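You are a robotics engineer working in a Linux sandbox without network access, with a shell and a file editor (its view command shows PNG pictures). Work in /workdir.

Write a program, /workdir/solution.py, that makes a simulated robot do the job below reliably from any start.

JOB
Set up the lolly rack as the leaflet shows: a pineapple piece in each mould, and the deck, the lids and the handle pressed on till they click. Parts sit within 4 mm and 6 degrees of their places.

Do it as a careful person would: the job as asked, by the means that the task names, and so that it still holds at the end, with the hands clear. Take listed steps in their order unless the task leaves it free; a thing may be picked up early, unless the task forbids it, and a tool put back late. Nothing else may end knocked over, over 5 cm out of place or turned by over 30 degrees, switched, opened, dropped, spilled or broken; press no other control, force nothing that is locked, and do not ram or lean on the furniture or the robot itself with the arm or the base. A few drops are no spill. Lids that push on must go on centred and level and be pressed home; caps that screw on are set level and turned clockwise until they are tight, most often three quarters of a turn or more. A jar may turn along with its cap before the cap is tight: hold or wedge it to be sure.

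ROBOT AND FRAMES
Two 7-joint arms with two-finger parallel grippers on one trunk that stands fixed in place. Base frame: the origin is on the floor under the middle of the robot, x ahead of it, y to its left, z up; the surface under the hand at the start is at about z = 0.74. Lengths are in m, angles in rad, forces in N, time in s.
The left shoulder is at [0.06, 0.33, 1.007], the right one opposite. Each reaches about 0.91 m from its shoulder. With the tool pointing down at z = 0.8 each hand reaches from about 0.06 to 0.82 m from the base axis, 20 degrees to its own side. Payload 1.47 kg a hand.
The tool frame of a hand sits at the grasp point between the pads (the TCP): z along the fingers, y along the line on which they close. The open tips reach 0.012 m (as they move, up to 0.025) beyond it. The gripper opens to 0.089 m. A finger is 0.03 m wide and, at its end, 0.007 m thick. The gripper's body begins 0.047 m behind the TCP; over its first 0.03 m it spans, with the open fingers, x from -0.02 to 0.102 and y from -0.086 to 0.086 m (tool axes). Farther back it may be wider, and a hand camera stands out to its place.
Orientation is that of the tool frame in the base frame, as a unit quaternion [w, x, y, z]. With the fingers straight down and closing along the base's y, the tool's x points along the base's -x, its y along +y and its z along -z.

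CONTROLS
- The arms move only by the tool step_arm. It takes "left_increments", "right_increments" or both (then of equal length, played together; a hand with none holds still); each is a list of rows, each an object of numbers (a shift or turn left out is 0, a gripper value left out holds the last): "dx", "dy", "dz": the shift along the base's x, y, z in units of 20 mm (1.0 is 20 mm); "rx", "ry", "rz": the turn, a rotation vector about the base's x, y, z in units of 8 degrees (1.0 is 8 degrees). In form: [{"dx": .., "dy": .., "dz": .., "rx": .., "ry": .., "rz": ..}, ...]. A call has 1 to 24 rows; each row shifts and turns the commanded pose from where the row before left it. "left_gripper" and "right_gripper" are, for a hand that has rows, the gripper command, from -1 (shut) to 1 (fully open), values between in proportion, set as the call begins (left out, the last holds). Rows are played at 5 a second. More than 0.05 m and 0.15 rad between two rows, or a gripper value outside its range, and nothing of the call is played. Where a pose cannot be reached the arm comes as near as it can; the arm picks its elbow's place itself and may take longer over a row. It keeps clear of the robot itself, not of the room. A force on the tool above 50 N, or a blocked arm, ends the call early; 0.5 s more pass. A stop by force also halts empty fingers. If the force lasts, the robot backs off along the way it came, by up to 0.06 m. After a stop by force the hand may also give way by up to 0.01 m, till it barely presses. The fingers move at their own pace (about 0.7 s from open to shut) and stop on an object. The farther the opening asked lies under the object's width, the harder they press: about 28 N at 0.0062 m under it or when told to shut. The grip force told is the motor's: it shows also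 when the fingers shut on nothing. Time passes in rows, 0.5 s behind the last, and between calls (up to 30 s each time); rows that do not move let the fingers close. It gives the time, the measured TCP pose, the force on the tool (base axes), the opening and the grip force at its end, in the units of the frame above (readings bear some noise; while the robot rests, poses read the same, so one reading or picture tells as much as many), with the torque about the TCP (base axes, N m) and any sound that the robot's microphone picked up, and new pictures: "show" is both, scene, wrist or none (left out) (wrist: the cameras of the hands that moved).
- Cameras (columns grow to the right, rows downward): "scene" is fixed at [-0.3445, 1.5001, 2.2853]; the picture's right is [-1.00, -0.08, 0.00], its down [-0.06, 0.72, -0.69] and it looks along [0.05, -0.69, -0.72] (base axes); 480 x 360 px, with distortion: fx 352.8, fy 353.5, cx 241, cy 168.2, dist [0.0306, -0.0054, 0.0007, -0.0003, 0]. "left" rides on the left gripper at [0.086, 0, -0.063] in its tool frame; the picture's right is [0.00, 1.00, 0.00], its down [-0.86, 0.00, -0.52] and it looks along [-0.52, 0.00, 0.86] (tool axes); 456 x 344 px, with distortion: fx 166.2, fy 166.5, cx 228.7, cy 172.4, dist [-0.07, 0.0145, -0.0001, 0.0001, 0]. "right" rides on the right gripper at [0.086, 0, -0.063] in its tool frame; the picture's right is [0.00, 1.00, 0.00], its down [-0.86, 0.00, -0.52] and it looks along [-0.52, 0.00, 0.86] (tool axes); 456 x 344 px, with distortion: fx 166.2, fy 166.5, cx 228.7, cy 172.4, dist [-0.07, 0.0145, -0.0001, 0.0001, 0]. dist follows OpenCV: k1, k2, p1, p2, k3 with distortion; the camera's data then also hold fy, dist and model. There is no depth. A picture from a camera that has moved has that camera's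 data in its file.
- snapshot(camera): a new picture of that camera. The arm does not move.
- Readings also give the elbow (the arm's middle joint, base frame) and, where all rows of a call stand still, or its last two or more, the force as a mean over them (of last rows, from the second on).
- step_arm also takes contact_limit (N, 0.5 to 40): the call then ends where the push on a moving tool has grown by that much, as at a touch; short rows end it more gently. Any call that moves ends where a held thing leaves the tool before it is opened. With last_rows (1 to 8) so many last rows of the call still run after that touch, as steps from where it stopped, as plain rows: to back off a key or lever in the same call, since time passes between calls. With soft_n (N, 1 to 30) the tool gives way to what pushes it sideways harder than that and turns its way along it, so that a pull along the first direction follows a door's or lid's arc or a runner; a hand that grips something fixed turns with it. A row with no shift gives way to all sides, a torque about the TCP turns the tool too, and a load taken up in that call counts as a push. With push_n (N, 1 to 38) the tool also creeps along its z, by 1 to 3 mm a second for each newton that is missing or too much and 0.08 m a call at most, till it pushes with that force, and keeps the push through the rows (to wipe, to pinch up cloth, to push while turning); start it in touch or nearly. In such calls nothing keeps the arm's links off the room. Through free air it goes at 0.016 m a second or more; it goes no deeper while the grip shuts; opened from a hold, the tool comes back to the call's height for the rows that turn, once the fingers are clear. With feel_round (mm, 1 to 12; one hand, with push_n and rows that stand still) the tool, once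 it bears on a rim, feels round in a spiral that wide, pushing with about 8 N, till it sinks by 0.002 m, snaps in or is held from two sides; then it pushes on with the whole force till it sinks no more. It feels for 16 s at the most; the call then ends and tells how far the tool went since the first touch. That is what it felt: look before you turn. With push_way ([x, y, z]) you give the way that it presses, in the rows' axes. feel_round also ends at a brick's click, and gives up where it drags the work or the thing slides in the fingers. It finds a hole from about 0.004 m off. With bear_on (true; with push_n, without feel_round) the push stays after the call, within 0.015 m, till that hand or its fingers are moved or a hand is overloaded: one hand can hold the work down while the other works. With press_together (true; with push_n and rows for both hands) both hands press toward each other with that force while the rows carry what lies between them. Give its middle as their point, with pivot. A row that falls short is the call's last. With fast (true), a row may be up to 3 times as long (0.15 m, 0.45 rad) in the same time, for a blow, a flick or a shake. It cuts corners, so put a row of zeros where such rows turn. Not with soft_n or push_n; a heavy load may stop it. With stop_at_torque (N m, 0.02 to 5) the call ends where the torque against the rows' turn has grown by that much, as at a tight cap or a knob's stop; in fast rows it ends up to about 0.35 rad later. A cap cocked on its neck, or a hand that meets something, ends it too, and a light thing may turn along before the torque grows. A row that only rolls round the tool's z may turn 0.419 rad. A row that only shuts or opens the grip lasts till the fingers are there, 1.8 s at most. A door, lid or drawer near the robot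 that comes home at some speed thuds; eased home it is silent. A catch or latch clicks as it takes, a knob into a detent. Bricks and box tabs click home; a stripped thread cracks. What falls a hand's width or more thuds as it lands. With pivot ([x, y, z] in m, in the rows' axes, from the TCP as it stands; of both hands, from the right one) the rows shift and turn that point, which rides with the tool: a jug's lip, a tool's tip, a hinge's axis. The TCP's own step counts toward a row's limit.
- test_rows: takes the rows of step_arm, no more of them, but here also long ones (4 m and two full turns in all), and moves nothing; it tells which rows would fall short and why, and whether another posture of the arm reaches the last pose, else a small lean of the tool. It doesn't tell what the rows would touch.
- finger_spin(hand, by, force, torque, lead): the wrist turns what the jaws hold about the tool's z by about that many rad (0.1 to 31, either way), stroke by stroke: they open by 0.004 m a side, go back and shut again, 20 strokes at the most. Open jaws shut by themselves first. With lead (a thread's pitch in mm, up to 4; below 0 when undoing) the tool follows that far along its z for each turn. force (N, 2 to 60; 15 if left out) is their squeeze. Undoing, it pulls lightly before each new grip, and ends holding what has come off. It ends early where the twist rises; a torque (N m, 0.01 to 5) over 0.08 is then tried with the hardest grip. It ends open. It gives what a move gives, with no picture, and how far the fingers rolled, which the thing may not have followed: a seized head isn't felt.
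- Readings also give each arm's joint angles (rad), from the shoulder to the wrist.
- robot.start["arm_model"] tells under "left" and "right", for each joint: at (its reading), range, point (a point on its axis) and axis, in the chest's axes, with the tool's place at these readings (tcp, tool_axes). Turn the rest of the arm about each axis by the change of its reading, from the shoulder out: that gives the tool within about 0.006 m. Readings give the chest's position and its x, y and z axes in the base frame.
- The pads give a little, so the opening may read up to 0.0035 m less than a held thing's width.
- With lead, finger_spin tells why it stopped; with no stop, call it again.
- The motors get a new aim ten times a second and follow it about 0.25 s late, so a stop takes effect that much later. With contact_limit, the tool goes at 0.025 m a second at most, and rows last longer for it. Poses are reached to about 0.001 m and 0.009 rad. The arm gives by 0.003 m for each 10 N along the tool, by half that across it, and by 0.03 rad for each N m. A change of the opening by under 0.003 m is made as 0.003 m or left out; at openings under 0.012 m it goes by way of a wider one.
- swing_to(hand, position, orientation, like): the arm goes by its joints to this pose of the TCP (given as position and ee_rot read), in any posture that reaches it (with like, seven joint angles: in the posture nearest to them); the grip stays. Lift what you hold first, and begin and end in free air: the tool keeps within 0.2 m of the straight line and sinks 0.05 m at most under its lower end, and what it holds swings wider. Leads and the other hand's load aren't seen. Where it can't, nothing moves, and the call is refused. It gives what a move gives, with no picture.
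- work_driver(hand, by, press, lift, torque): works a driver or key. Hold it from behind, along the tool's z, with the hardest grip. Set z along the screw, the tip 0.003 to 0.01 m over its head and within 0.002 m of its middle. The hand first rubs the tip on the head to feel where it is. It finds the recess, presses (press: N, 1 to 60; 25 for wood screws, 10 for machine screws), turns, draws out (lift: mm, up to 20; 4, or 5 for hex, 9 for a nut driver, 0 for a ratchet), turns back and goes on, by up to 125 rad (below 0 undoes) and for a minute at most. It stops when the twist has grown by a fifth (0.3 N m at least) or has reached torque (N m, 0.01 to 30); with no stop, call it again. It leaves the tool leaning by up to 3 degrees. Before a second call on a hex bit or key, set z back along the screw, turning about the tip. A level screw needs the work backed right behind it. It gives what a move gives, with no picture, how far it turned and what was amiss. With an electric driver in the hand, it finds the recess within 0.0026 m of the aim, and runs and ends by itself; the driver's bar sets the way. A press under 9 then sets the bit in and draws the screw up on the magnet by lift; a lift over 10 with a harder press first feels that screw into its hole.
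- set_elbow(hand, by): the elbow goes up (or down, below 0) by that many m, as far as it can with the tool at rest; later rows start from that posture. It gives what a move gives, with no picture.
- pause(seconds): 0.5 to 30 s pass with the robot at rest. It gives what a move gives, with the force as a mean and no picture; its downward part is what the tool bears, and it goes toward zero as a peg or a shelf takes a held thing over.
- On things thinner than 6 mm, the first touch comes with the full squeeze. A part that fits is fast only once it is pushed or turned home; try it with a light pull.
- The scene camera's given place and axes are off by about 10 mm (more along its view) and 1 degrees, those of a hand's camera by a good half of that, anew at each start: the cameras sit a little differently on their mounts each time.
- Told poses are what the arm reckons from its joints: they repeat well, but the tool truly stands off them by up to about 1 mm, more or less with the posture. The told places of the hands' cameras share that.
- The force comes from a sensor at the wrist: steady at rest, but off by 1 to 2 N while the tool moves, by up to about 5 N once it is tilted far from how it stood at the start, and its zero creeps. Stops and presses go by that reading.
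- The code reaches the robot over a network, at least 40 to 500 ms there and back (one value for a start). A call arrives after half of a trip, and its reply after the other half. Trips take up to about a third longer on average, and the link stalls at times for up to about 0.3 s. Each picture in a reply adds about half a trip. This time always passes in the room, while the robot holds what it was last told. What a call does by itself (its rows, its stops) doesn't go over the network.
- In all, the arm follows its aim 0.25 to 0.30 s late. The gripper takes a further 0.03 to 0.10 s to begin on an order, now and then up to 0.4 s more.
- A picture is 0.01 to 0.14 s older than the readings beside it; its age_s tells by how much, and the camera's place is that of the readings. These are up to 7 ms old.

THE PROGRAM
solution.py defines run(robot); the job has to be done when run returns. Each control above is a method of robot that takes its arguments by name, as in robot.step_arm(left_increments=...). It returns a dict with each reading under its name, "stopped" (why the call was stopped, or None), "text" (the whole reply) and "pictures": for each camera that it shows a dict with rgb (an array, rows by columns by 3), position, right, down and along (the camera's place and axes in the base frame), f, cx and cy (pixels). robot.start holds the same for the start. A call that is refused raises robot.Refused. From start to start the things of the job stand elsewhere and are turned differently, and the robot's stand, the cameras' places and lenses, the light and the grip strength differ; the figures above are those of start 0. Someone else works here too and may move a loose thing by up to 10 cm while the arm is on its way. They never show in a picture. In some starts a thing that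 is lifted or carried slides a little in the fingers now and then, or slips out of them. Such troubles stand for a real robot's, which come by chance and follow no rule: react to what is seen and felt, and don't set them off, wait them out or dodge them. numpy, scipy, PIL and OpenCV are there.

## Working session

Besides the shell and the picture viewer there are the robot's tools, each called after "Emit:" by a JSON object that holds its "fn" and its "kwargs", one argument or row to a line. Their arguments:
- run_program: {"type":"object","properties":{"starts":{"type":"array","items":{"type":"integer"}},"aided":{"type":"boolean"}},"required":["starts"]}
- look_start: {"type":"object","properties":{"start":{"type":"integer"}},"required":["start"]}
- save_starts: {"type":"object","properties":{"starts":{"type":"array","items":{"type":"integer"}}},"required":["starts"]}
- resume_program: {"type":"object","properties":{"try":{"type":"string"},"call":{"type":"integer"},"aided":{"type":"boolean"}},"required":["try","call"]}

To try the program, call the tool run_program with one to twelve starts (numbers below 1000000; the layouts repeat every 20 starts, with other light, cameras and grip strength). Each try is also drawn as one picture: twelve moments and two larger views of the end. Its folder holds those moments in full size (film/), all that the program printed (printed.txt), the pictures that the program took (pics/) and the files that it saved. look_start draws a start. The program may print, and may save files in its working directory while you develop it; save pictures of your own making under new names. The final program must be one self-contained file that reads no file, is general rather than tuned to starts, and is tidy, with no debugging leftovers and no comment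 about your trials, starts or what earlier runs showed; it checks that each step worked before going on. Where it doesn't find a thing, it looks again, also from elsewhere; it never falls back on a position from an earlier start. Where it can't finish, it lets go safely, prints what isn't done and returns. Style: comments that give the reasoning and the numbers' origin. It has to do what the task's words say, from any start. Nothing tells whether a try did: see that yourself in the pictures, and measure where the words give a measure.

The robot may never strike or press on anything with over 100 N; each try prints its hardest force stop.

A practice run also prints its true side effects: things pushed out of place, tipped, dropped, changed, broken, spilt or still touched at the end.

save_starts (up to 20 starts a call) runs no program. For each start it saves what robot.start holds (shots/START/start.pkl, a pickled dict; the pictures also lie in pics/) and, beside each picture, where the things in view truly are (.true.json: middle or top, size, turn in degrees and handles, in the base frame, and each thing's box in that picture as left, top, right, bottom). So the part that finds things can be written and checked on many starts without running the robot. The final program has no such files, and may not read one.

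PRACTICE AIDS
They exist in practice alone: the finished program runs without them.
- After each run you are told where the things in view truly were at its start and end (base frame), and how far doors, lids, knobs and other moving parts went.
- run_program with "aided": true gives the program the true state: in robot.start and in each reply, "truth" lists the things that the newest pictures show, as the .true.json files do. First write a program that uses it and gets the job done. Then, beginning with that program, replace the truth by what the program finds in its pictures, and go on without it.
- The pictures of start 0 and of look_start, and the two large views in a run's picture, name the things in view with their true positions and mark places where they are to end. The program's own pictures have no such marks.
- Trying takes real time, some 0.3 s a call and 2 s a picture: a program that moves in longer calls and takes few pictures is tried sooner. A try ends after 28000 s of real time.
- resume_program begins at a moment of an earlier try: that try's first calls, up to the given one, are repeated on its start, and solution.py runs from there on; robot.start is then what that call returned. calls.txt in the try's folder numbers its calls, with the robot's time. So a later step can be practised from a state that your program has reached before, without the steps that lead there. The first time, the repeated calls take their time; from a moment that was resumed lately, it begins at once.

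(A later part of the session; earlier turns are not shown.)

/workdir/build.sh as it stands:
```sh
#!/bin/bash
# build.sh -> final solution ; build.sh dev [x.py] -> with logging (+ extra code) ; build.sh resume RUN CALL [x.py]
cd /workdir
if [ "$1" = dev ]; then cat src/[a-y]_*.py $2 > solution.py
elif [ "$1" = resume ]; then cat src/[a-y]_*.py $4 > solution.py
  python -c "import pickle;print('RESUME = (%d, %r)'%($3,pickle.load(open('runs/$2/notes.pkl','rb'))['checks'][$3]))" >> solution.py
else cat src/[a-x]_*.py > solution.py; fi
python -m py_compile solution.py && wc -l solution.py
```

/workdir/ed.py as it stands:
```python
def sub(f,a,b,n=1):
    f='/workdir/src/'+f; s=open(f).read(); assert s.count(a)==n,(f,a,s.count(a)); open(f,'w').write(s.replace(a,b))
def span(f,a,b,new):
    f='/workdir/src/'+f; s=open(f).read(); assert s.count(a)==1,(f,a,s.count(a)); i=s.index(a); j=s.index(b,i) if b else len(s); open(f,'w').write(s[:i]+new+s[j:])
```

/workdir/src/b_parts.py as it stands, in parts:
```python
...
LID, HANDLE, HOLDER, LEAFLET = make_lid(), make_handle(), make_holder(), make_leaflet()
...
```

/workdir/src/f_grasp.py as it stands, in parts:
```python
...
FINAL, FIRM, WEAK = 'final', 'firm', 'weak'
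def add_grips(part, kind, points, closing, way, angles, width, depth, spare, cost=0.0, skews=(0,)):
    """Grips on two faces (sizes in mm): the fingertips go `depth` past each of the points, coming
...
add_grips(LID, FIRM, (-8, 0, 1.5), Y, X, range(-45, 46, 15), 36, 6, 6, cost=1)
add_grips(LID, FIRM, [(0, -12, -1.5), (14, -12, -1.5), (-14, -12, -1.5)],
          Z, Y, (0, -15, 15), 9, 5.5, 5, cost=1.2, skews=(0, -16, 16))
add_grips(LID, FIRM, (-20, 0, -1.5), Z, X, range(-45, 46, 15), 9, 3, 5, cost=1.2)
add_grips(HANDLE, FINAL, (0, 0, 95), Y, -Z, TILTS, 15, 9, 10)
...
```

```bash
cd /workdir; wc -l src/*
```

```text
   212 src/a_geom.py
   189 src/b_parts.py
   430 src/c_vision.py
   312 src/d_arm.py
   133 src/e_scene.py
   235 src/f_grasp.py
   251 src/g_find.py
   416 src/h_job.py
   121 src/y_dev.py
  2299 total
```

```bash
cd /workdir && sed -n 15,42p src/f_grasp.py
```

```text
FINAL, FIRM, WEAK = 'final', 'firm', 'weak'


def add_grips(part, kind, points, closing, way, angles, width, depth, spare, cost=0.0, skews=(0,)):
    """Grips on two faces (sizes in mm): the fingertips go `depth` past each of the points, coming
    along `way` turned about the closing axis by each of the angles. Those for a part that lies
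    badly are also tried off centre, from its other side, and askew."""
    width, opening, poses, held, costs = width * MM, (width + 2 * spare) * MM, [], [], []
    for (rank, point), angle, off, skew, y in product(enumerate(np.atleast_2d(points)), angles,
                                                      (0,) if kind == FINAL else (0, -7, 7), skews, (closing,
                                                                                                     -closing)):
        z = turn(closing * angle * DEG) @ way
        x = np.cross(y, z)
        pinch, back = frame((point + off * x) * MM, np.c_[x, y, z]), tip_reach(width) - depth * MM
        for twin in [np.eye(4)] if kind == FINAL else [np.eye(4), HALF_TURN]:
            held.append(backed(twin @ pinch, back))
            poses.append(backed(twin @ pinch @ frame(axes=turn(X * skew * DEG)), back))
            costs.append(cost + 0.15 * rank ** 2 + (abs(off) + abs(skew)) / 20
                         + (angle / (58 if kind == FINAL else 100)) ** 2)
    free = np.min([clearance(backed(np.array(poses), by), gripper_boxes(opening), part.boxes) for by in (0, 0.02)] +
                  [clearance(held, gripper_boxes(width + 0.003), part.boxes)], 0) > 0.001
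    part.grips.append(Grips(part, kind, width, opening, *(np.array(values)[free] for values in (poses, held, costs))))


# Widths are the parts' own; the spare room is what lies between a part and its neighbours.
TILTS, STICK = range(-60, 61, 10), [(0, 0, -30), (0, 0, -42)]
```

```bash
cd /workdir && python - <<'E'
from ed import *
sub('f_grasp.py', """    for (rank, point), angle, off, skew, y in product(enumerate(np.atleast_2d(points)), angles,
                                                      (0,) if kind == FINAL else (0, -7, 7), skews, (closing,
                                                                                                     -closing)):
""", """    points, offsets = enumerate(np.atleast_2d(points)), (0,) if kind == FINAL else (0, -7, 7)
    for (rank, point), angle, off, skew, y in product(points, angles, offsets, skews, (closing, -closing)):
""")
sub('f_grasp.py', """add_grips(LID, FIRM, [(0, -12, -1.5), (14, -12, -1.5), (-14, -12, -1.5)],
          Z, Y, (0, -15, 15), 9, 5.5, 5, cost=1.2, skews=(0, -16, 16))
""", """add_grips(LID, FIRM, [(x, -12, -1.5) for x in (0, 14, -14)], Z, Y, (0, -15, 15), 9, 5.5, 5,
          cost=1.2, skews=(0, -16, 16))
""")
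E
./build.sh dev
```

```text
2298 solution.py
```

Emit:
{"fn": "run_program", "kwargs": {
  "starts": [32,33,34,35,36,37,38,39,41,42,45,46]
}}

```text
start 32: the program ran to its end; ended at 1336 s after 783 calls; force stops 0; side effects: none; picture: runs/028_start32/film.png
truly, at the start (base frame, m): lolly rack base middle [0.543, 0.254, 0.772], turned -100.0 degrees; tall lolly mould middle [0.638, 0.632, 0.786], turned -90.0 degrees; pineapple piece middle [0.368, 0.33, 0.752], turned -92.0 degrees; tall lolly mould middle [0.638, 0.55, 0.786], turned -90.0 degrees; pineapple piece middle [0.367, 0.267, 0.752], turned 95.0 degrees; tall lolly mould middle [0.638, 0.468, 0.786], turned -90.0 degrees; pineapple piece middle [0.365, 0.212, 0.752], turned -100.0 degrees; tall lolly mould middle [0.578, 0.632, 0.786], turned -90.0 degrees; pineapple piece middle [0.41, 0.329, 0.752], turned 96.0 degrees; tall lolly mould middle [0.578, 0.55, 0.786], turned -90.0 degrees; pineapple piece middle [0.408, 0.265, 0.752], turned -93.0 degrees; tall lolly mould middle [0.794, 0.667, 0.782], turned 73.0 degrees; pineapple piece middle [0.407, 0.21, 0.752], turned 84.0 degrees; rack deck middle [0.48, 0.55, 0.754], turned -90.0 degrees; stick lid middle [0.571, 0.038, 0.792], turned -92.0 degrees; stick lid middle [0.568, -0.044, 0.792], turned -92.0 degrees
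truly, at the end (base frame, m): lolly rack base middle [0.541, 0.256, 0.772], turned -100.0 degrees; tall lolly mould middle [0.576, 0.25, 0.788], turned -101.0 degrees; tall lolly mould middle [0.588, 0.316, 0.788], turned -100.0 degrees; tall lolly mould middle [0.493, 0.196, 0.788], turned -100.0 degrees; tall lolly mould middle [0.564, 0.184, 0.788], turned -101.0 degrees; pineapple piece middle [0.507, 0.256, 0.758], turned 88.0 degrees; tall lolly mould middle [0.505, 0.262, 0.788], turned -100.0 degrees; tall lolly mould middle [0.518, 0.329, 0.788], turned -100.0 degrees; rack deck middle [0.541, 0.256, 0.806], turned -100.0 degrees; stick lid middle [0.576, 0.25, 0.824], turned -100.0 degrees; stick lid middle [0.588, 0.316, 0.824], turned -100.0 degrees; stick lid middle [0.493, 0.196, 0.824], turned -100.0 degrees; stick lid middle [0.564, 0.184, 0.824], turned -101.0 degrees; stick lid middle [0.518, 0.329, 0.824], turned -100.0 degrees; stick lid middle [0.505, 0.262, 0.824], turned -100.0 degrees; carrying handle middle [0.541, 0.256, 0.851], turned -101.0 degrees
1335 s, 2 notes; last: The rack is set up.

start 33: the program ran to its end; ended at 1128 s after 687 calls; force stops 0; side effects: none; picture: runs/028_start33/film.png
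truly, at the start (base frame, m): lolly rack base middle [0.512, 0.149, 0.772], turned -92.0 degrees; tall lolly mould middle [0.591, 0.535, 0.786], turned -90.0 degrees; pineapple piece middle [0.321, 0.239, 0.752], turned -85.0 degrees; tall lolly mould middle [0.591, 0.453, 0.786], turned -90.0 degrees; pineapple piece middle [0.327, 0.176, 0.752], turned 101.0 degrees; tall lolly mould middle [0.59, 0.371, 0.786], turned -90.0 degrees; pineapple piece middle [0.332, 0.122, 0.752], turned -94.0 degrees; tall lolly mould middle [0.531, 0.535, 0.786], turned -90.0 degrees; pineapple piece middle [0.363, 0.244, 0.752], turned 102.0 degrees; tall lolly mould middle [0.531, 0.453, 0.786], turned -90.0 degrees; pineapple piece middle [0.368, 0.18, 0.752], turned -86.0 degrees; tall lolly mould middle [0.685, 0.464, 0.782], turned -172.0 degrees; pineapple piece middle [0.373, 0.125, 0.752], turned 90.0 degrees; rack deck middle [0.433, 0.454, 0.754], turned -90.0 degrees; stick lid middle [0.522, -0.063, 0.792], turned -89.0 degrees; stick lid middle [0.314, -0.154, 0.761], turned 150.0 degrees
truly, at the end (base frame, m): lolly rack base middle [0.51, 0.149, 0.772], turned -92.0 degrees; tall lolly mould middle [0.471, 0.082, 0.788], turned -92.0 degrees; tall lolly mould middle [0.548, 0.215, 0.788], turned -92.0 degrees; pineapple piece middle [0.547, 0.141, 0.758], turned -100.0 degrees; tall lolly mould middle [0.473, 0.15, 0.788], turned -93.0 degrees; tall lolly mould middle [0.546, 0.148, 0.788], turned -92.0 degrees; pineapple piece middle [0.546, 0.213, 0.758], turned 86.0 degrees; tall lolly mould middle [0.543, 0.08, 0.788], turned -92.0 degrees; tall lolly mould middle [0.476, 0.218, 0.788], turned -92.0 degrees; rack deck middle [0.51, 0.149, 0.806],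 turned -92.0 degrees; stick lid middle [0.543, 0.08, 0.824], turned -92.0 degrees; stick lid middle [0.473, 0.15, 0.824], turned 87.0 degrees; stick lid middle [0.476, 0.218, 0.824], turned -93.0 degrees; stick lid middle [0.548, 0.215, 0.824], turned -93.0 degrees; stick lid middle [0.546, 0.148, 0.824], turned -92.0 degrees; stick lid middle [0.471, 0.082, 0.824], turned 88.0 degrees
1127 s, 1 notes; last: The rack is set up.

start 34: the program ran to its end; ended at 1304 s after 792 calls; force stops 0; side effects: none; picture: runs/028_start34/film.png
truly, at the start (base frame, m): lolly rack base middle [0.636, 0.217, 0.772], turned -91.0 degrees; tall lolly mould middle [0.738, 0.582, 0.786], turned -90.0 degrees; pineapple piece middle [0.471, 0.256, 0.752], turned -88.0 degrees; tall lolly mould middle [0.738, 0.5, 0.786], turned -90.0 degrees; pineapple piece middle [0.473, 0.193, 0.752], turned 98.0 degrees; tall lolly mould middle [0.738, 0.418, 0.786], turned -90.0 degrees; pineapple piece middle [0.476, 0.138, 0.752], turned -97.0 degrees; tall lolly mould middle [0.678, 0.582, 0.786], turned -90.0 degrees; pineapple piece middle [0.513, 0.258, 0.752], turned 99.0 degrees; tall lolly mould middle [0.678, 0.5, 0.786], turned -90.0 degrees; pineapple piece middle [0.515, 0.194, 0.752], turned -89.0 degrees; tall lolly mould middle [0.899, 0.522, 0.782], turned -82.0 degrees; pineapple piece middle [0.518, 0.139, 0.752], turned 87.0 degrees; rack deck middle [0.58, 0.5, 0.754], turned -90.0 degrees; stick lid middle [0.676, 0.007, 0.792], turned -89.0 degrees; stick lid middle [0.767, -0.059, 0.764], turned -59.0 degrees
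truly, at the end (base frame, m): lolly rack base middle [0.636, 0.217, 0.772], turned -91.0 degrees; tall lolly mould middle [0.671, 0.149, 0.788], turned -91.0 degrees; pineapple piece middle [0.672, 0.22, 0.758], turned -99.0 degrees; tall lolly mould middle [0.601, 0.286, 0.788], turned -91.0 degrees; tall lolly mould middle [0.599, 0.15, 0.788], turned -91.0 degrees; tall lolly mould middle [0.599, 0.217, 0.788], turned -91.0 degrees; tall lolly mould middle [0.672, 0.217, 0.788], turned -91.0 degrees; tall lolly mould middle [0.672, 0.285, 0.788], turned -90.0 degrees; rack deck middle [0.636, 0.217, 0.806], turned -91.0 degrees; stick lid middle [0.672, 0.217, 0.824], turned -91.0 degrees; stick lid middle [0.671, 0.149, 0.824], turned 89.0 degrees; stick lid middle [0.599, 0.217, 0.824], turned -90.0 degrees; stick lid middle [0.601, 0.286, 0.824], turned -91.0 degrees; stick lid middle [0.672, 0.285, 0.824], turned 90.0 degrees; stick lid middle [0.599, 0.15, 0.824], turned -90.0 degrees; carrying handle middle [0.636, 0.217, 0.851], turned -91.0 degrees
1303 s, 2 notes; last: The rack is set up.

start 35: the program ran to its end; ended at 1178 s after 658 calls; force stops 0; side effects: none; picture: runs/028_start35/film.png
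truly, at the start (base frame, m): lolly rack base middle [0.559, 0.1, 0.772], turned -97.0 degrees; tall lolly mould middle [0.638, 0.482, 0.786], turned -90.0 degrees; pineapple piece middle [0.381, 0.134, 0.752], turned -87.0 degrees; tall lolly mould middle [0.638, 0.4, 0.786], turned -90.0 degrees; pineapple piece middle [0.384, 0.071, 0.752], turned 99.0 degrees; tall lolly mould middle [0.703, 0.426, 0.782], turned -130.0 degrees; pineapple piece middle [0.386, 0.016, 0.752], turned -96.0 degrees; tall lolly mould middle [0.578, 0.482, 0.786], turned -90.0 degrees; pineapple piece middle [0.423, 0.136, 0.752], turned 100.0 degrees; tall lolly mould middle [0.578, 0.4, 0.786], turned -90.0 degrees; pineapple piece middle [0.426, 0.073, 0.752], turned -89.0 degrees; tall lolly mould middle [0.578, 0.318, 0.786], turned -90.0 degrees; pineapple piece middle [0.428, 0.017, 0.752], turned 88.0 degrees; rack deck middle [0.48, 0.4, 0.754], turned -90.0 degrees; stick lid middle [0.568, -0.135, 0.792], turned -88.0 degrees; stick lid middle [0.571, -0.217, 0.792], turned -88.0 degrees
truly, at the end (base frame, m): lolly rack base middle [0.557, 0.1, 0.772], turned -97.0 degrees; tall lolly mould middle [0.513, 0.037, 0.788], turned -97.0 degrees; tall lolly mould middle [0.521, 0.104, 0.788], turned -97.0 degrees; pineapple piece middle [0.599, 0.158, 0.758], turned -94.0 degrees; tall lolly mould middle [0.601, 0.164, 0.788], turned -97.0 degrees; tall lolly mould middle [0.592, 0.096, 0.788], turned -97.0 degrees; tall lolly mould middle [0.529, 0.172, 0.788], turned -97.0 degrees; tall lolly mould middle [0.585, 0.028, 0.788], turned -97.0 degrees; rack deck middle [0.557, 0.1, 0.806], turned -97.0 degrees; stick lid middle [0.513, 0.037, 0.824], turned -97.0 degrees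; stick lid middle [0.521, 0.104, 0.824], turned 84.0 degrees; stick lid middle [0.529, 0.172, 0.824], turned 83.0 degrees; stick lid middle [0.601, 0.164, 0.824], turned -97.0 degrees; stick lid middle [0.585, 0.028, 0.824], turned 83.0 degrees; stick lid middle [0.592, 0.096, 0.824], turned -97.0 degrees; carrying handle middle [0.557, 0.1, 0.851], turned -97.0 degrees
1178 s, 2 notes; last: The rack is set up.

start 36: the program ran to its end; ended at 1328 s after 828 calls; force stops 0; side effects: none; picture: runs/028_start36/film.png
truly, at the start (base frame, m): lolly rack base middle [0.576, 0.14, 0.772], turned -91.0 degrees; tall lolly mould middle [0.688, 0.532, 0.786], turned -90.0 degrees; pineapple piece middle [0.401, 0.23, 0.752], turned -89.0 degrees; tall lolly mould middle [0.688, 0.45, 0.786], turned -90.0 degrees; pineapple piece middle [0.402, 0.167, 0.752], turned 97.0 degrees; tall lolly mould middle [0.688, 0.368, 0.786], turned -90.0 degrees; pineapple piece middle [0.402, 0.112, 0.752], turned -98.0 degrees; tall lolly mould middle [0.628, 0.532, 0.786], turned -90.0 degrees; pineapple piece middle [0.443, 0.232, 0.752], turned 98.0 degrees; tall lolly mould middle [0.628, 0.45, 0.786], turned -90.0 degrees; pineapple piece middle [0.444, 0.168, 0.752], turned -91.0 degrees; tall lolly mould middle [0.786, 0.534, 0.782], turned -80.0 degrees; pineapple piece middle [0.444, 0.112, 0.752], turned 86.0 degrees; rack deck middle [0.53, 0.45, 0.754], turned -90.0 degrees; stick lid middle [0.61, -0.068, 0.792], turned -90.0 degrees; stick lid middle [0.61, -0.15, 0.792], turned -90.0 degrees
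truly, at the end (base frame, m): lolly rack base middle [0.574, 0.139, 0.772], turned -91.0 degrees; tall lolly mould middle [0.54, 0.209, 0.788], turned -92.0 degrees; tall lolly mould middle [0.61, 0.139, 0.788], turned -92.0 degrees; pineapple piece middle [0.612, 0.134, 0.758], turned 87.0 degrees; tall lolly mould middle [0.538, 0.14, 0.788], turned -91.0 degrees; tall lolly mould middle [0.537, 0.072, 0.788], turned -91.0 degrees; tall lolly mould middle [0.608, 0.071, 0.788], turned -91.0 degrees; tall lolly mould middle [0.611, 0.207, 0.788], turned -91.0 degrees; pineapple piece middle [0.612, 0.218, 0.762], turned 109.0 degrees; rack deck middle [0.574, 0.139, 0.806], turned -91.0 degrees; stick lid middle [0.537, 0.072, 0.824], turned -91.0 degrees; stick lid middle [0.538, 0.14, 0.824], turned -91.0 degrees; stick lid middle [0.54, 0.209, 0.824], turned -92.0 degrees; stick lid middle [0.611, 0.207, 0.824], turned -91.0 degrees; stick lid middle [0.61, 0.139, 0.824], turned -92.0 degrees; stick lid middle [0.608, 0.071, 0.824], turned -91.0 degrees
1327 s, 3 notes; last: The rack is set up.

start 37: the program ran to its end; ended at 1372 s after 812 calls; force stops 0; side effects: none; picture: runs/028_start37/film.png
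truly, at the start (base frame, m): lolly rack base middle [0.451, 0.097, 0.772], turned -87.0 degrees; tall lolly mould middle [0.538, 0.482, 0.786], turned -90.0 degrees; pineapple piece middle [0.282, 0.195, 0.752], turned -89.0 degrees; tall lolly mould middle [0.538, 0.4, 0.786], turned -90.0 degrees; pineapple piece middle [0.283, 0.133, 0.752], turned 97.0 degrees; tall lolly mould middle [0.599, 0.458, 0.782], turned 7.0 degrees; pineapple piece middle [0.283, 0.078, 0.752], turned -98.0 degrees; tall lolly mould middle [0.478, 0.482, 0.786], turned -90.0 degrees; pineapple piece middle [0.324, 0.197, 0.752], turned 98.0 degrees; tall lolly mould middle [0.478, 0.4, 0.786], turned -90.0 degrees; pineapple piece middle [0.325, 0.133, 0.752], turned -91.0 degrees; tall lolly mould middle [0.686, 0.342, 0.782], turned 65.0 degrees; pineapple piece middle [0.325, 0.077, 0.752], turned 86.0 degrees; rack deck middle [0.38, 0.4, 0.754], turned -90.0 degrees; stick lid middle [0.462, -0.11, 0.792], turned -88.0 degrees; stick lid middle [0.416, -0.194, 0.765], turned 157.0 degrees
truly, at the end (base frame, m): lolly rack base middle [0.45, 0.099, 0.772], turned -88.0 degrees; tall lolly mould middle [0.483, 0.169, 0.788], turned -88.0 degrees; pineapple piece middle [0.484, 0.168, 0.758], turned -82.0 degrees; tall lolly mould middle [0.414, 0.096, 0.788], turned -88.0 degrees; tall lolly mould middle [0.486, 0.101, 0.788], turned 92.0 degrees; pineapple piece middle [0.413, 0.158, 0.758], turned 90.0 degrees; tall lolly mould middle [0.489, 0.032, 0.788], turned -88.0 degrees; tall lolly mould middle [0.411, 0.164, 0.788], turned 92.0 degrees; rack deck middle [0.45, 0.099, 0.806], turned -88.0 degrees; stick lid middle [0.486, 0.101, 0.824], turned -87.0 degrees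; stick lid middle [0.416, 0.03, 0.824], turned 91.0 degrees; stick lid middle [0.411, 0.164, 0.824], turned 93.0 degrees; stick lid middle [0.483, 0.169, 0.824], turned -87.0 degrees; stick lid middle [0.489, 0.032, 0.824], turned -87.0 degrees; stick lid middle [0.414, 0.096, 0.824], turned 93.0 degrees; carrying handle middle [0.45, 0.099, 0.851], turned -88.0 degrees
1371 s, 5 notes; last: The rack is set up.

start 38: the program ran to its end; ended at 1347 s after 724 calls; force stops 0; side effects: none; picture: runs/028_start38/film.png
truly, at the start (base frame, m): lolly rack base middle [0.6, 0.203, 0.772], turned -98.0 degrees; tall lolly mould middle [0.688, 0.582, 0.786], turned -90.0 degrees; pineapple piece middle [0.404, 0.253, 0.752], turned -84.0 degrees; tall lolly mould middle [0.688, 0.5, 0.786], turned -90.0 degrees; pineapple piece middle [0.411, 0.19, 0.752], turned 103.0 degrees; tall lolly mould middle [0.833, 0.498, 0.782], turned -14.0 degrees; pineapple piece middle [0.417, 0.136, 0.752], turned -93.0 degrees; tall lolly mould middle [0.628, 0.582, 0.786], turned -90.0 degrees; pineapple piece middle [0.446, 0.258, 0.752], turned 104.0 degrees; tall lolly mould middle [0.628, 0.5, 0.786], turned -90.0 degrees; pineapple piece middle [0.453, 0.195, 0.752], turned -85.0 degrees; tall lolly mould middle [0.837, 0.581, 0.782], turned -90.0 degrees; pineapple piece middle [0.459, 0.14, 0.752], turned 92.0 degrees; rack deck middle [0.53, 0.5, 0.754], turned -90.0 degrees; stick lid middle [0.622, -0.004, 0.792], turned -89.0 degrees; stick lid middle [0.624, -0.086, 0.792], turned -89.0 degrees
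truly, at the end (base frame, m): lolly rack base middle [0.598, 0.201, 0.772], turned -99.0 degrees; tall lolly mould middle [0.553, 0.138, 0.788], turned -99.0 degrees; tall lolly mould middle [0.573, 0.273, 0.788], turned -99.0 degrees; tall lolly mould middle [0.644, 0.263, 0.788], turned -99.0 degrees; pineapple piece middle [0.575, 0.276, 0.758], turned 89.0 degrees; tall lolly mould middle [0.563, 0.206, 0.788], turned -99.0 degrees; tall lolly mould middle [0.624, 0.129, 0.788], turned -99.0 degrees; tall lolly mould middle [0.633, 0.195, 0.788], turned -99.0 degrees; rack deck middle [0.598, 0.201, 0.806], turned -99.0 degrees; stick lid middle [0.633, 0.195, 0.824], turned -99.0 degrees; stick lid middle [0.553, 0.138, 0.824], turned -98.0 degrees; stick lid middle [0.563, 0.206, 0.824], turned -99.0 degrees; stick lid middle [0.573, 0.273, 0.824], turned -99.0 degrees; stick lid middle [0.624, 0.129, 0.824], turned -99.0 degrees; stick lid middle [0.644, 0.263, 0.824], turned -98.0 degrees; carrying handle middle [0.598, 0.201, 0.851], turned -98.0 degrees
1347 s, 3 notes; last: The rack is set up.

start 39: the program ran to its end; ended at 1421 s after 719 calls; force stops 0; side effects: none; picture: runs/028_start39/film.png
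truly, at the start (base frame, m): lolly rack base middle [0.582, 0.255, 0.772], turned -91.0 degrees; tall lolly mould middle [0.688, 0.632, 0.786], turned -90.0 degrees; pineapple piece middle [0.407, 0.304, 0.752], turned -91.0 degrees; tall lolly mould middle [0.688, 0.55, 0.786], turned -90.0 degrees; pineapple piece middle [0.406, 0.241, 0.752], turned 95.0 degrees; tall lolly mould middle [0.847, 0.666, 0.782], turned 29.0 degrees; pineapple piece middle [0.405, 0.186, 0.752], turned -100.0 degrees; tall lolly mould middle [0.628, 0.632, 0.786], turned -90.0 degrees; pineapple piece middle [0.449, 0.304, 0.752], turned 96.0 degrees; tall lolly mould middle [0.628, 0.55, 0.786], turned -90.0 degrees; pineapple piece middle [0.448, 0.24, 0.752], turned -93.0 degrees; tall lolly mould middle [0.821, 0.495, 0.782], turned -14.0 degrees; pineapple piece middle [0.447, 0.185, 0.752], turned 84.0 degrees; rack deck middle [0.53, 0.55, 0.754], turned -90.0 degrees; stick lid middle [0.621, 0.059, 0.792], turned -91.0 degrees; stick lid middle [0.62, -0.023, 0.792], turned -91.0 degrees
truly, at the end (base frame, m): lolly rack base middle [0.579, 0.256, 0.772], turned -91.0 degrees; tall lolly mould middle [0.614, 0.187, 0.788], turned -91.0 degrees; tall lolly mould middle [0.543, 0.189, 0.788], turned 89.0 degrees; rack deck middle [0.579, 0.256, 0.806], turned -91.0 degrees; stick lid middle [0.544, 0.256, 0.824], turned -91.0 degrees; stick lid middle [0.616, 0.255, 0.824], turned -91.0 degrees; stick lid middle [0.543, 0.189, 0.824], turned -91.0 degrees; stick lid middle [0.616, 0.322, 0.824], turned -91.0 degrees; stick lid middle [0.545, 0.325, 0.824], turned 89.0 degrees; stick lid middle [0.614, 0.187, 0.824], turned 90.0 degrees; carrying handle middle [0.579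, 0.256, 0.851], turned -91.0 degrees; long fruit dish middle [0.427, 0.244, 0.744], turned -91.0 degrees; mould tray middle [0.59, 0.55, 0.749], turned -90.0 degrees
1420 s, 1 notes; last: The rack is set up.

start 41: the program ran to its end; ended at 1358 s after 821 calls; force stops 0; side effects: none; picture: runs/028_start41/film.png
truly, at the start (base frame, m): lolly rack base middle [0.662, 0.159, 0.772], turned -93.0 degrees; tall lolly mould middle [0.738, 0.532, 0.786], turned -90.0 degrees; pineapple piece middle [0.493, 0.213, 0.752], turned -92.0 degrees; tall lolly mould middle [0.738, 0.45, 0.786], turned -90.0 degrees; pineapple piece middle [0.491, 0.15, 0.752], turned 94.0 degrees; tall lolly mould middle [0.848, 0.468, 0.782], turned 5.0 degrees; pineapple piece middle [0.489, 0.095, 0.752], turned -101.0 degrees; tall lolly mould middle [0.678, 0.532, 0.786], turned -90.0 degrees; pineapple piece middle [0.535, 0.212, 0.752], turned 95.0 degrees; tall lolly mould middle [0.678, 0.45, 0.786], turned -90.0 degrees; pineapple piece middle [0.533, 0.148, 0.752], turned -93.0 degrees; tall lolly mould middle [0.678, 0.368, 0.786], turned -90.0 degrees; pineapple piece middle [0.531, 0.093, 0.752], turned 83.0 degrees; rack deck middle [0.58, 0.45, 0.754], turned -90.0 degrees; stick lid middle [0.667, -0.063, 0.792], turned -91.0 degrees; stick lid middle [0.442, -0.161, 0.755], turned 3.0 degrees
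truly, at the end (base frame, m): lolly rack base middle [0.66, 0.159, 0.772], turned -93.0 degrees; tall lolly mould middle [0.699, 0.226, 0.788], turned -93.0 degrees; tall lolly mould middle [0.691, 0.09, 0.788], turned -93.0 degrees; pineapple piece middle [0.629, 0.225, 0.758], turned 107.0 degrees; tall lolly mould middle [0.628, 0.23, 0.788], turned -93.0 degrees; pineapple piece middle [0.701, 0.234, 0.758], turned -94.0 degrees; tall lolly mould middle [0.624, 0.162, 0.788], turned -93.0 degrees; tall lolly mould middle [0.62, 0.093, 0.788], turned -93.0 degrees; tall lolly mould middle [0.695, 0.158, 0.788], turned 87.0 degrees; rack deck middle [0.66, 0.159, 0.806], turned -93.0 degrees; stick lid middle [0.62, 0.093, 0.824], turned -93.0 degrees; stick lid middle [0.699, 0.226, 0.824], turned -93.0 degrees; stick lid middle [0.691, 0.09, 0.824], turned -93.0 degrees; stick lid middle [0.628, 0.23, 0.824], turned -93.0 degrees; stick lid middle [0.624, 0.162, 0.824], turned -93.0 degrees; stick lid middle [0.695, 0.158, 0.824], turned -93.0 degrees
1358 s, 1 notes; last: The rack is set up.

start 42: the program ran to its end; ended at 1163 s after 718 calls; force stops 0; side effects: none; picture: runs/028_start42/film.png
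truly, at the start (base frame, m): lolly rack base middle [0.606, 0.135, 0.772], turned -93.0 degrees; tall lolly mould middle [0.695, 0.509, 0.786], turned -92.0 degrees; pineapple piece middle [0.402, 0.199, 0.752], turned -91.0 degrees; tall lolly mould middle [0.693, 0.427, 0.786], turned -92.0 degrees; pineapple piece middle [0.401, 0.136, 0.752], turned 95.0 degrees; tall lolly mould middle [0.817, 0.438, 0.782], turned 35.0 degrees; pineapple piece middle [0.401, 0.081, 0.752], turned -100.0 degrees; tall lolly mould middle [0.635, 0.511, 0.786], turned -92.0 degrees; pineapple piece middle [0.444, 0.199, 0.752], turned 96.0 degrees; tall lolly mould middle [0.633, 0.429, 0.786], turned -92.0 degrees; pineapple piece middle [0.443, 0.135, 0.752], turned -92.0 degrees; tall lolly mould middle [0.63, 0.347, 0.786], turned -92.0 degrees; pineapple piece middle [0.443, 0.08, 0.752], turned 84.0 degrees; rack deck middle [0.535, 0.432, 0.754], turned -92.0 degrees; stick lid middle [0.62, -0.072, 0.792], turned -92.0 degrees; stick lid middle [0.617, -0.154, 0.792], turned -92.0 degrees
truly, at the end (base frame, m): lolly rack base middle [0.605, 0.135, 0.772], turned -93.0 degrees; tall lolly mould middle [0.572, 0.205, 0.788], turned -93.0 degrees; tall lolly mould middle [0.566, 0.068, 0.788], turned -93.0 degrees; pineapple piece middle [0.644, 0.204, 0.762], turned 121.0 degrees; tall lolly mould middle [0.644, 0.201, 0.788], turned -93.0 degrees; tall lolly mould middle [0.569, 0.136, 0.788], turned -92.0 degrees; tall lolly mould middle [0.641, 0.134, 0.788], turned -93.0 degrees; rack deck middle [0.605, 0.135, 0.806], turned -93.0 degrees; stick lid middle [0.566, 0.068, 0.824], turned -93.0 degrees; stick lid middle [0.569, 0.136, 0.824], turned -92.0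 degrees; stick lid middle [0.637, 0.064, 0.824], turned -93.0 degrees; stick lid middle [0.644, 0.201, 0.824], turned -93.0 degrees; stick lid middle [0.572, 0.205, 0.824], turned -93.0 degrees; stick lid middle [0.641, 0.134, 0.824], turned 88.0 degrees; carrying handle middle [0.605, 0.135, 0.851], turned -93.0 degrees
1163 s, 2 notes; last: The rack is set up.

start 45: the program ran to its end; ended at 1491 s after 815 calls; force stops 0; side effects: none; picture: runs/028_start45/film.png
truly, at the start (base frame, m): lolly rack base middle [0.589, 0.225, 0.772], turned -87.0 degrees; tall lolly mould middle [0.691, 0.613, 0.786], turned -88.0 degrees; pineapple piece middle [0.41, 0.273, 0.752], turned -90.0 degrees; tall lolly mould middle [0.693, 0.531, 0.786], turned -88.0 degrees; pineapple piece middle [0.411, 0.21, 0.752], turned 96.0 degrees; tall lolly mould middle [0.845, 0.558, 0.782], turned -128.0 degrees; pineapple piece middle [0.411, 0.155, 0.752], turned -99.0 degrees; tall lolly mould middle [0.631, 0.611, 0.786], turned -88.0 degrees; pineapple piece middle [0.452, 0.274, 0.752], turned 98.0 degrees; tall lolly mould middle [0.633, 0.53, 0.786], turned -88.0 degrees; pineapple piece middle [0.453, 0.21, 0.752], turned -91.0 degrees; tall lolly mould middle [0.636, 0.448, 0.786], turned -88.0 degrees; pineapple piece middle [0.453, 0.155, 0.752], turned 86.0 degrees; rack deck middle [0.535, 0.527, 0.754], turned -88.0 degrees; stick lid middle [0.61, 0.032, 0.792], turned -90.0 degrees; stick lid middle [0.542, -0.042, 0.791], turned 67.0 degrees
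truly, at the end (base frame, m): lolly rack base middle [0.587, 0.226, 0.772], turned -87.0 degrees; tall lolly mould middle [0.554, 0.157, 0.788], turned -88.0 degrees; tall lolly mould middle [0.551, 0.225, 0.788], turned -87.0 degrees; tall lolly mould middle [0.547, 0.292, 0.788], turned 93.0 degrees; tall lolly mould middle [0.623, 0.228, 0.788], turned -87.0 degrees; tall lolly mould middle [0.62, 0.295, 0.788], turned -87.0 degrees; tall lolly mould middle [0.626, 0.16, 0.788], turned -87.0 degrees; rack deck middle [0.587, 0.226, 0.806], turned -87.0 degrees; stick lid middle [0.623, 0.228, 0.824], turned -87.0 degrees; stick lid middle [0.547, 0.292, 0.824], turned 93.0 degrees; stick lid middle [0.554, 0.157, 0.824], turned -88.0 degrees; stick lid middle [0.62, 0.295, 0.824], turned -87.0 degrees; stick lid middle [0.626, 0.16, 0.824], turned -87.0 degrees; stick lid middle [0.551, 0.225, 0.824], turned 93.0 degrees; carrying handle middle [0.587, 0.226, 0.851], turned 93.0 degrees; mould tray middle [0.595, 0.528, 0.749], turned -88.0 degrees
1490 s, 3 notes; last: The rack is set up.

start 46: the program ran to its end; ended at 1206 s after 708 calls; force stops 0; side effects: none; picture: runs/028_start46/film.png
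truly, at the start (base frame, m): lolly rack base middle [0.601, 0.136, 0.772], turned -86.0 degrees; tall lolly mould middle [0.688, 0.532, 0.786], turned -90.0 degrees; pineapple piece middle [0.415, 0.179, 0.752], turned -96.0 degrees; tall lolly mould middle [0.688, 0.45, 0.786], turned -90.0 degrees; pineapple piece middle [0.409, 0.116, 0.752], turned 90.0 degrees; tall lolly mould middle [0.783, 0.491, 0.782], turned -16.0 degrees; pineapple piece middle [0.404, 0.062, 0.752], turned -105.0 degrees; tall lolly mould middle [0.628, 0.532, 0.786], turned -90.0 degrees; pineapple piece middle [0.457, 0.175, 0.752], turned 91.0 degrees; tall lolly mould middle [0.628, 0.45, 0.786], turned -90.0 degrees; pineapple piece middle [0.451, 0.112, 0.752], turned -97.0 degrees; tall lolly mould middle [0.628, 0.368, 0.786], turned -90.0 degrees; pineapple piece middle [0.445, 0.057, 0.752], turned 79.0 degrees; rack deck middle [0.53, 0.45, 0.754], turned -90.0 degrees; stick lid middle [0.61, -0.068, 0.792], turned -90.0 degrees; stick lid middle [0.61, -0.15, 0.792], turned -90.0 degrees
truly, at the end (base frame, m): lolly rack base middle [0.6, 0.136, 0.772], turned -85.0 degrees; tall lolly mould middle [0.558, 0.201, 0.788], turned -85.0 degrees; tall lolly mould middle [0.563, 0.133, 0.788], turned -85.0 degrees; pineapple piece middle [0.636, 0.132, 0.762], turned 120.0 degrees; tall lolly mould middle [0.63, 0.207, 0.788], turned -85.0 degrees; pineapple piece middle [0.558, 0.199, 0.758], turned 104.0 degrees; tall lolly mould middle [0.569, 0.065, 0.788], turned -85.0 degrees; tall lolly mould middle [0.636, 0.14, 0.788], turned -85.0 degrees; pineapple piece middle [0.63, 0.197, 0.762], turned 125.0 degrees; tall lolly mould middle [0.641, 0.071, 0.788], turned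 -85.0 degrees; rack deck middle [0.6, 0.136, 0.806], turned -85.0 degrees; stick lid middle [0.569, 0.065, 0.824], turned -86.0 degrees; stick lid middle [0.563, 0.133, 0.824], turned -85.0 degrees; stick lid middle [0.558, 0.201, 0.824], turned 94.0 degrees; stick lid middle [0.63, 0.207, 0.824], turned -85.0 degrees; stick lid middle [0.636, 0.14, 0.824], turned 95.0 degrees
1205 s, 3 notes; last: The rack is set up.
```

```bash
cd /workdir; cat tr.sh; ./tr.sh 028 | cut -c1-200 | head -120; ls runs/028_start33 runs/028_start33/film
```

```text
#!/bin/bash
# tr.sh NNN [starts] : list the troubles of a batch
n=$1; shift
for d in $( [ $# -gt 0 ] && for s in "$@"; do echo runs/${n}_start$s; done || ls -dv runs/${n}_start* ); do echo "== $d"; grep "PRINT" $d/log.txt | sed 's/\[v[0-9]* //; s/ [0-9]*s\] PRINT//; s/starting over: //' | cut -c1-150 | awk '{k=$0; sub(/^[^ ]* /,"",k); if(k==p){c++}else{if(c>1)printf(" x%d",c); if(NR>1)printf("\n"); printf("  %s",$0); c=1}; p=k} END{if(c>1)printf(" x%d",c); printf("\n")}'; done
== runs/028_start32
  c294 the pineapple piece is not where it was
  c783 The rack is set up.
== runs/028_start33
  c687 The rack is set up.
== runs/028_start34
  c361 the pineapple piece is not where it was
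  c792 The rack is set up.
== runs/028_start35
  c23 looking again: the holder is not to be seen
  c658 The rack is set up.
== runs/028_start36
  c639 the right hand did not get hold of the lid
  c671 the lid slipped from the right hand
  c828 The rack is set up.
== runs/028_start37
  c276 the pineapple piece is not where it was
  c644 the right hand did not get hold of the lid x2
  c783 the handle caught on an edge
  c812 The rack is set up.
== runs/028_start38
  c172 the mould slipped from the left hand
  c694 the handle caught on an edge
  c724 The rack is set up.
== runs/028_start39
  c719 The rack is set up.
== runs/028_start41
  c821 The rack is set up.
== runs/028_start42
  c447 the lid caught on an edge
  c718 The rack is set up.
== runs/028_start45
  c129 the deck caught on an edge
  c719 the handle is not where it was
  c815 The rack is set up.
== runs/028_start46
  c319 the pineapple piece is not where it was
  c679 the handle caught on an edge
  c708 The rack is set up.
runs/028_start33:
calls.txt
film
film.png
log.txt
notes.pkl
pics
printed.txt
shots.pkl
solution.py

runs/028_start33/film:
00_0s.png
01_39s.png
02_73s.png
03_135s.png
04_192s.png
05_272s.png
06_381s.png
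07_527s.png
08_693s.png
09_859s.png
10_1012s.png
11_1128s.png
```

View /workdir/runs/028_start33/film.png

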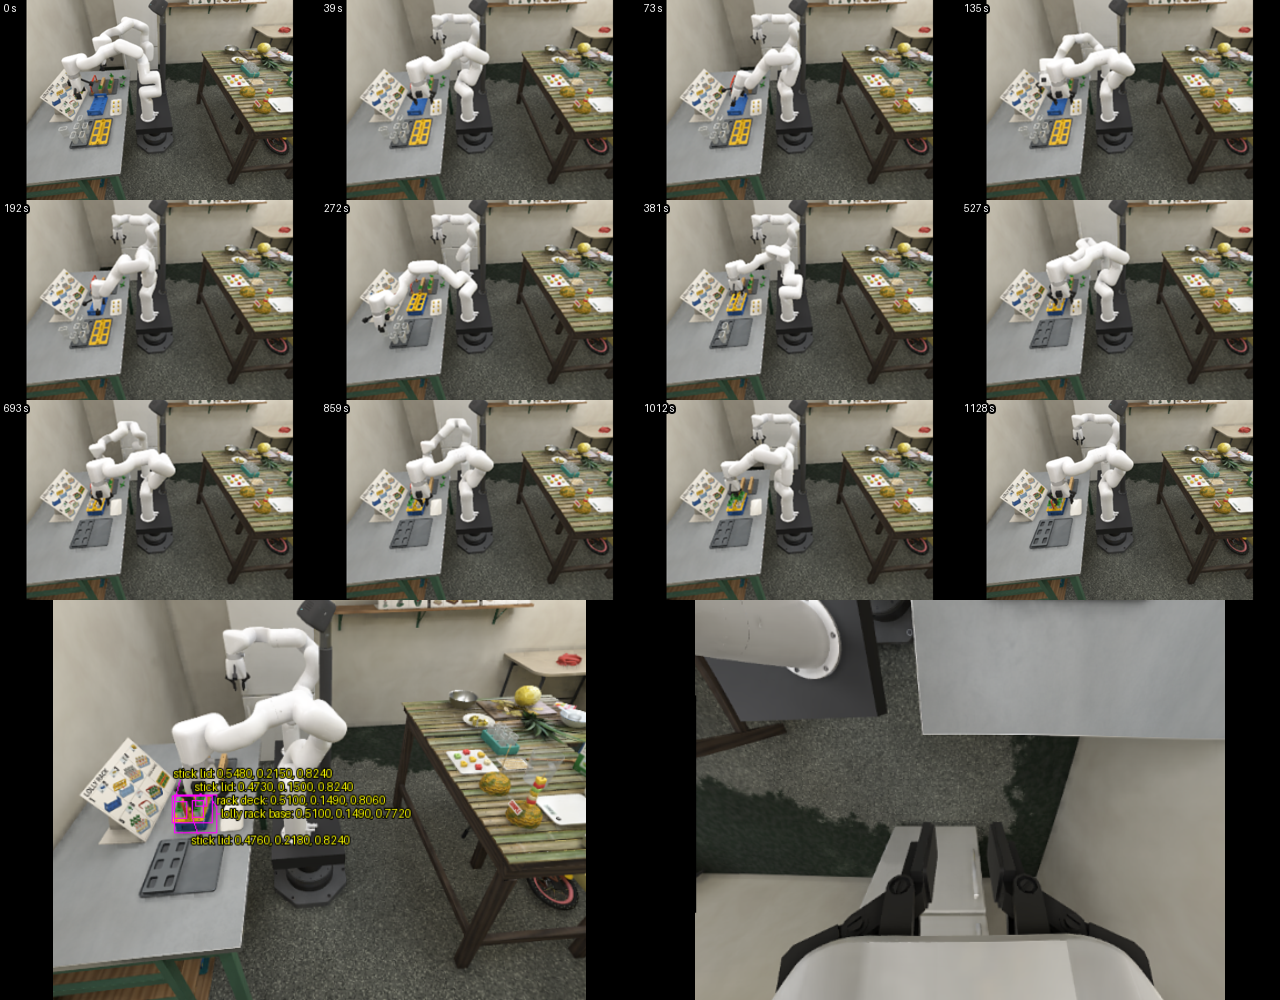

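```bash
cd /workdir && cat runs/028_start33/printed.txt | tail; cat lg.sh; ./lg.sh 028_start33 660 690 | cut -c1-220 | tail -40
```

```text
1127 s, 1 notes; last: The rack is set up.
#!/bin/bash
# lg.sh RUN from to [width] : log lines between two call numbers
awk -v a=$2 -v b=$3 '{c=$2; sub(/^c/,"",c); if($1 ~ /^\[v/ && c+0>=a && c+0<=b) print}' runs/$1/log.txt | grep -v "'press'\]" | sed 's/ [0-9]*s\] */] /; s/ hand would fall short//; s/ (1 is at the shoulder)//; s/another posture of the arm reaches the last pose/alt/; s/row [0-9, ]* (row/(row/' | cut -c1-${4:-170}
[v116 c660] ['take', 'pinch'] right [601.4, -140.5, 855.3] F [0.2, -0.1, 1.3] [0.06, 0.07, 0.02] gap 0.0161 28.0  
[v116 c661] advance handle open 1 known 0  CHECKPOINT 661
[v116 c661] put right (509.0 148.9 799.4 y87.7 t0.2) tilt 9
[v117 c669] fit#125 check_rack deck (510.0 149.0 796.4 y-92.4 t0.2) [-0.1, 1.0, -0.0, 0.0, -0.0, -0.1] 1.00 43
[v117 c674] probe (509.6 149.5 801.2 y87.6 t0.2) lag [-0.1, -0.0, -0.2, 0.3, -0.0, -0.1] stop
[v117 c674] press (509.6 146.3 911.9 y-92.4 t169.8) part at (509.6 149.5 801.2 y87.6 t0.2) idle [ 0.   -0.1   0.6  -0.02  0.04  0.02]
[v117 c679] let_go (509.5 148.5 799.8 y87.8 t0.2)
[v118 c682] fit#126 sits handle (508.7 148.8 799.6 y87.6 t0.6) [-0.2, 0.2, 0.2, 0.2, 0.5, -0.1] 0.99 99
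[v118 c687] PRINT The rack is set up.
[v118 c687] real 948 cpu 33
```

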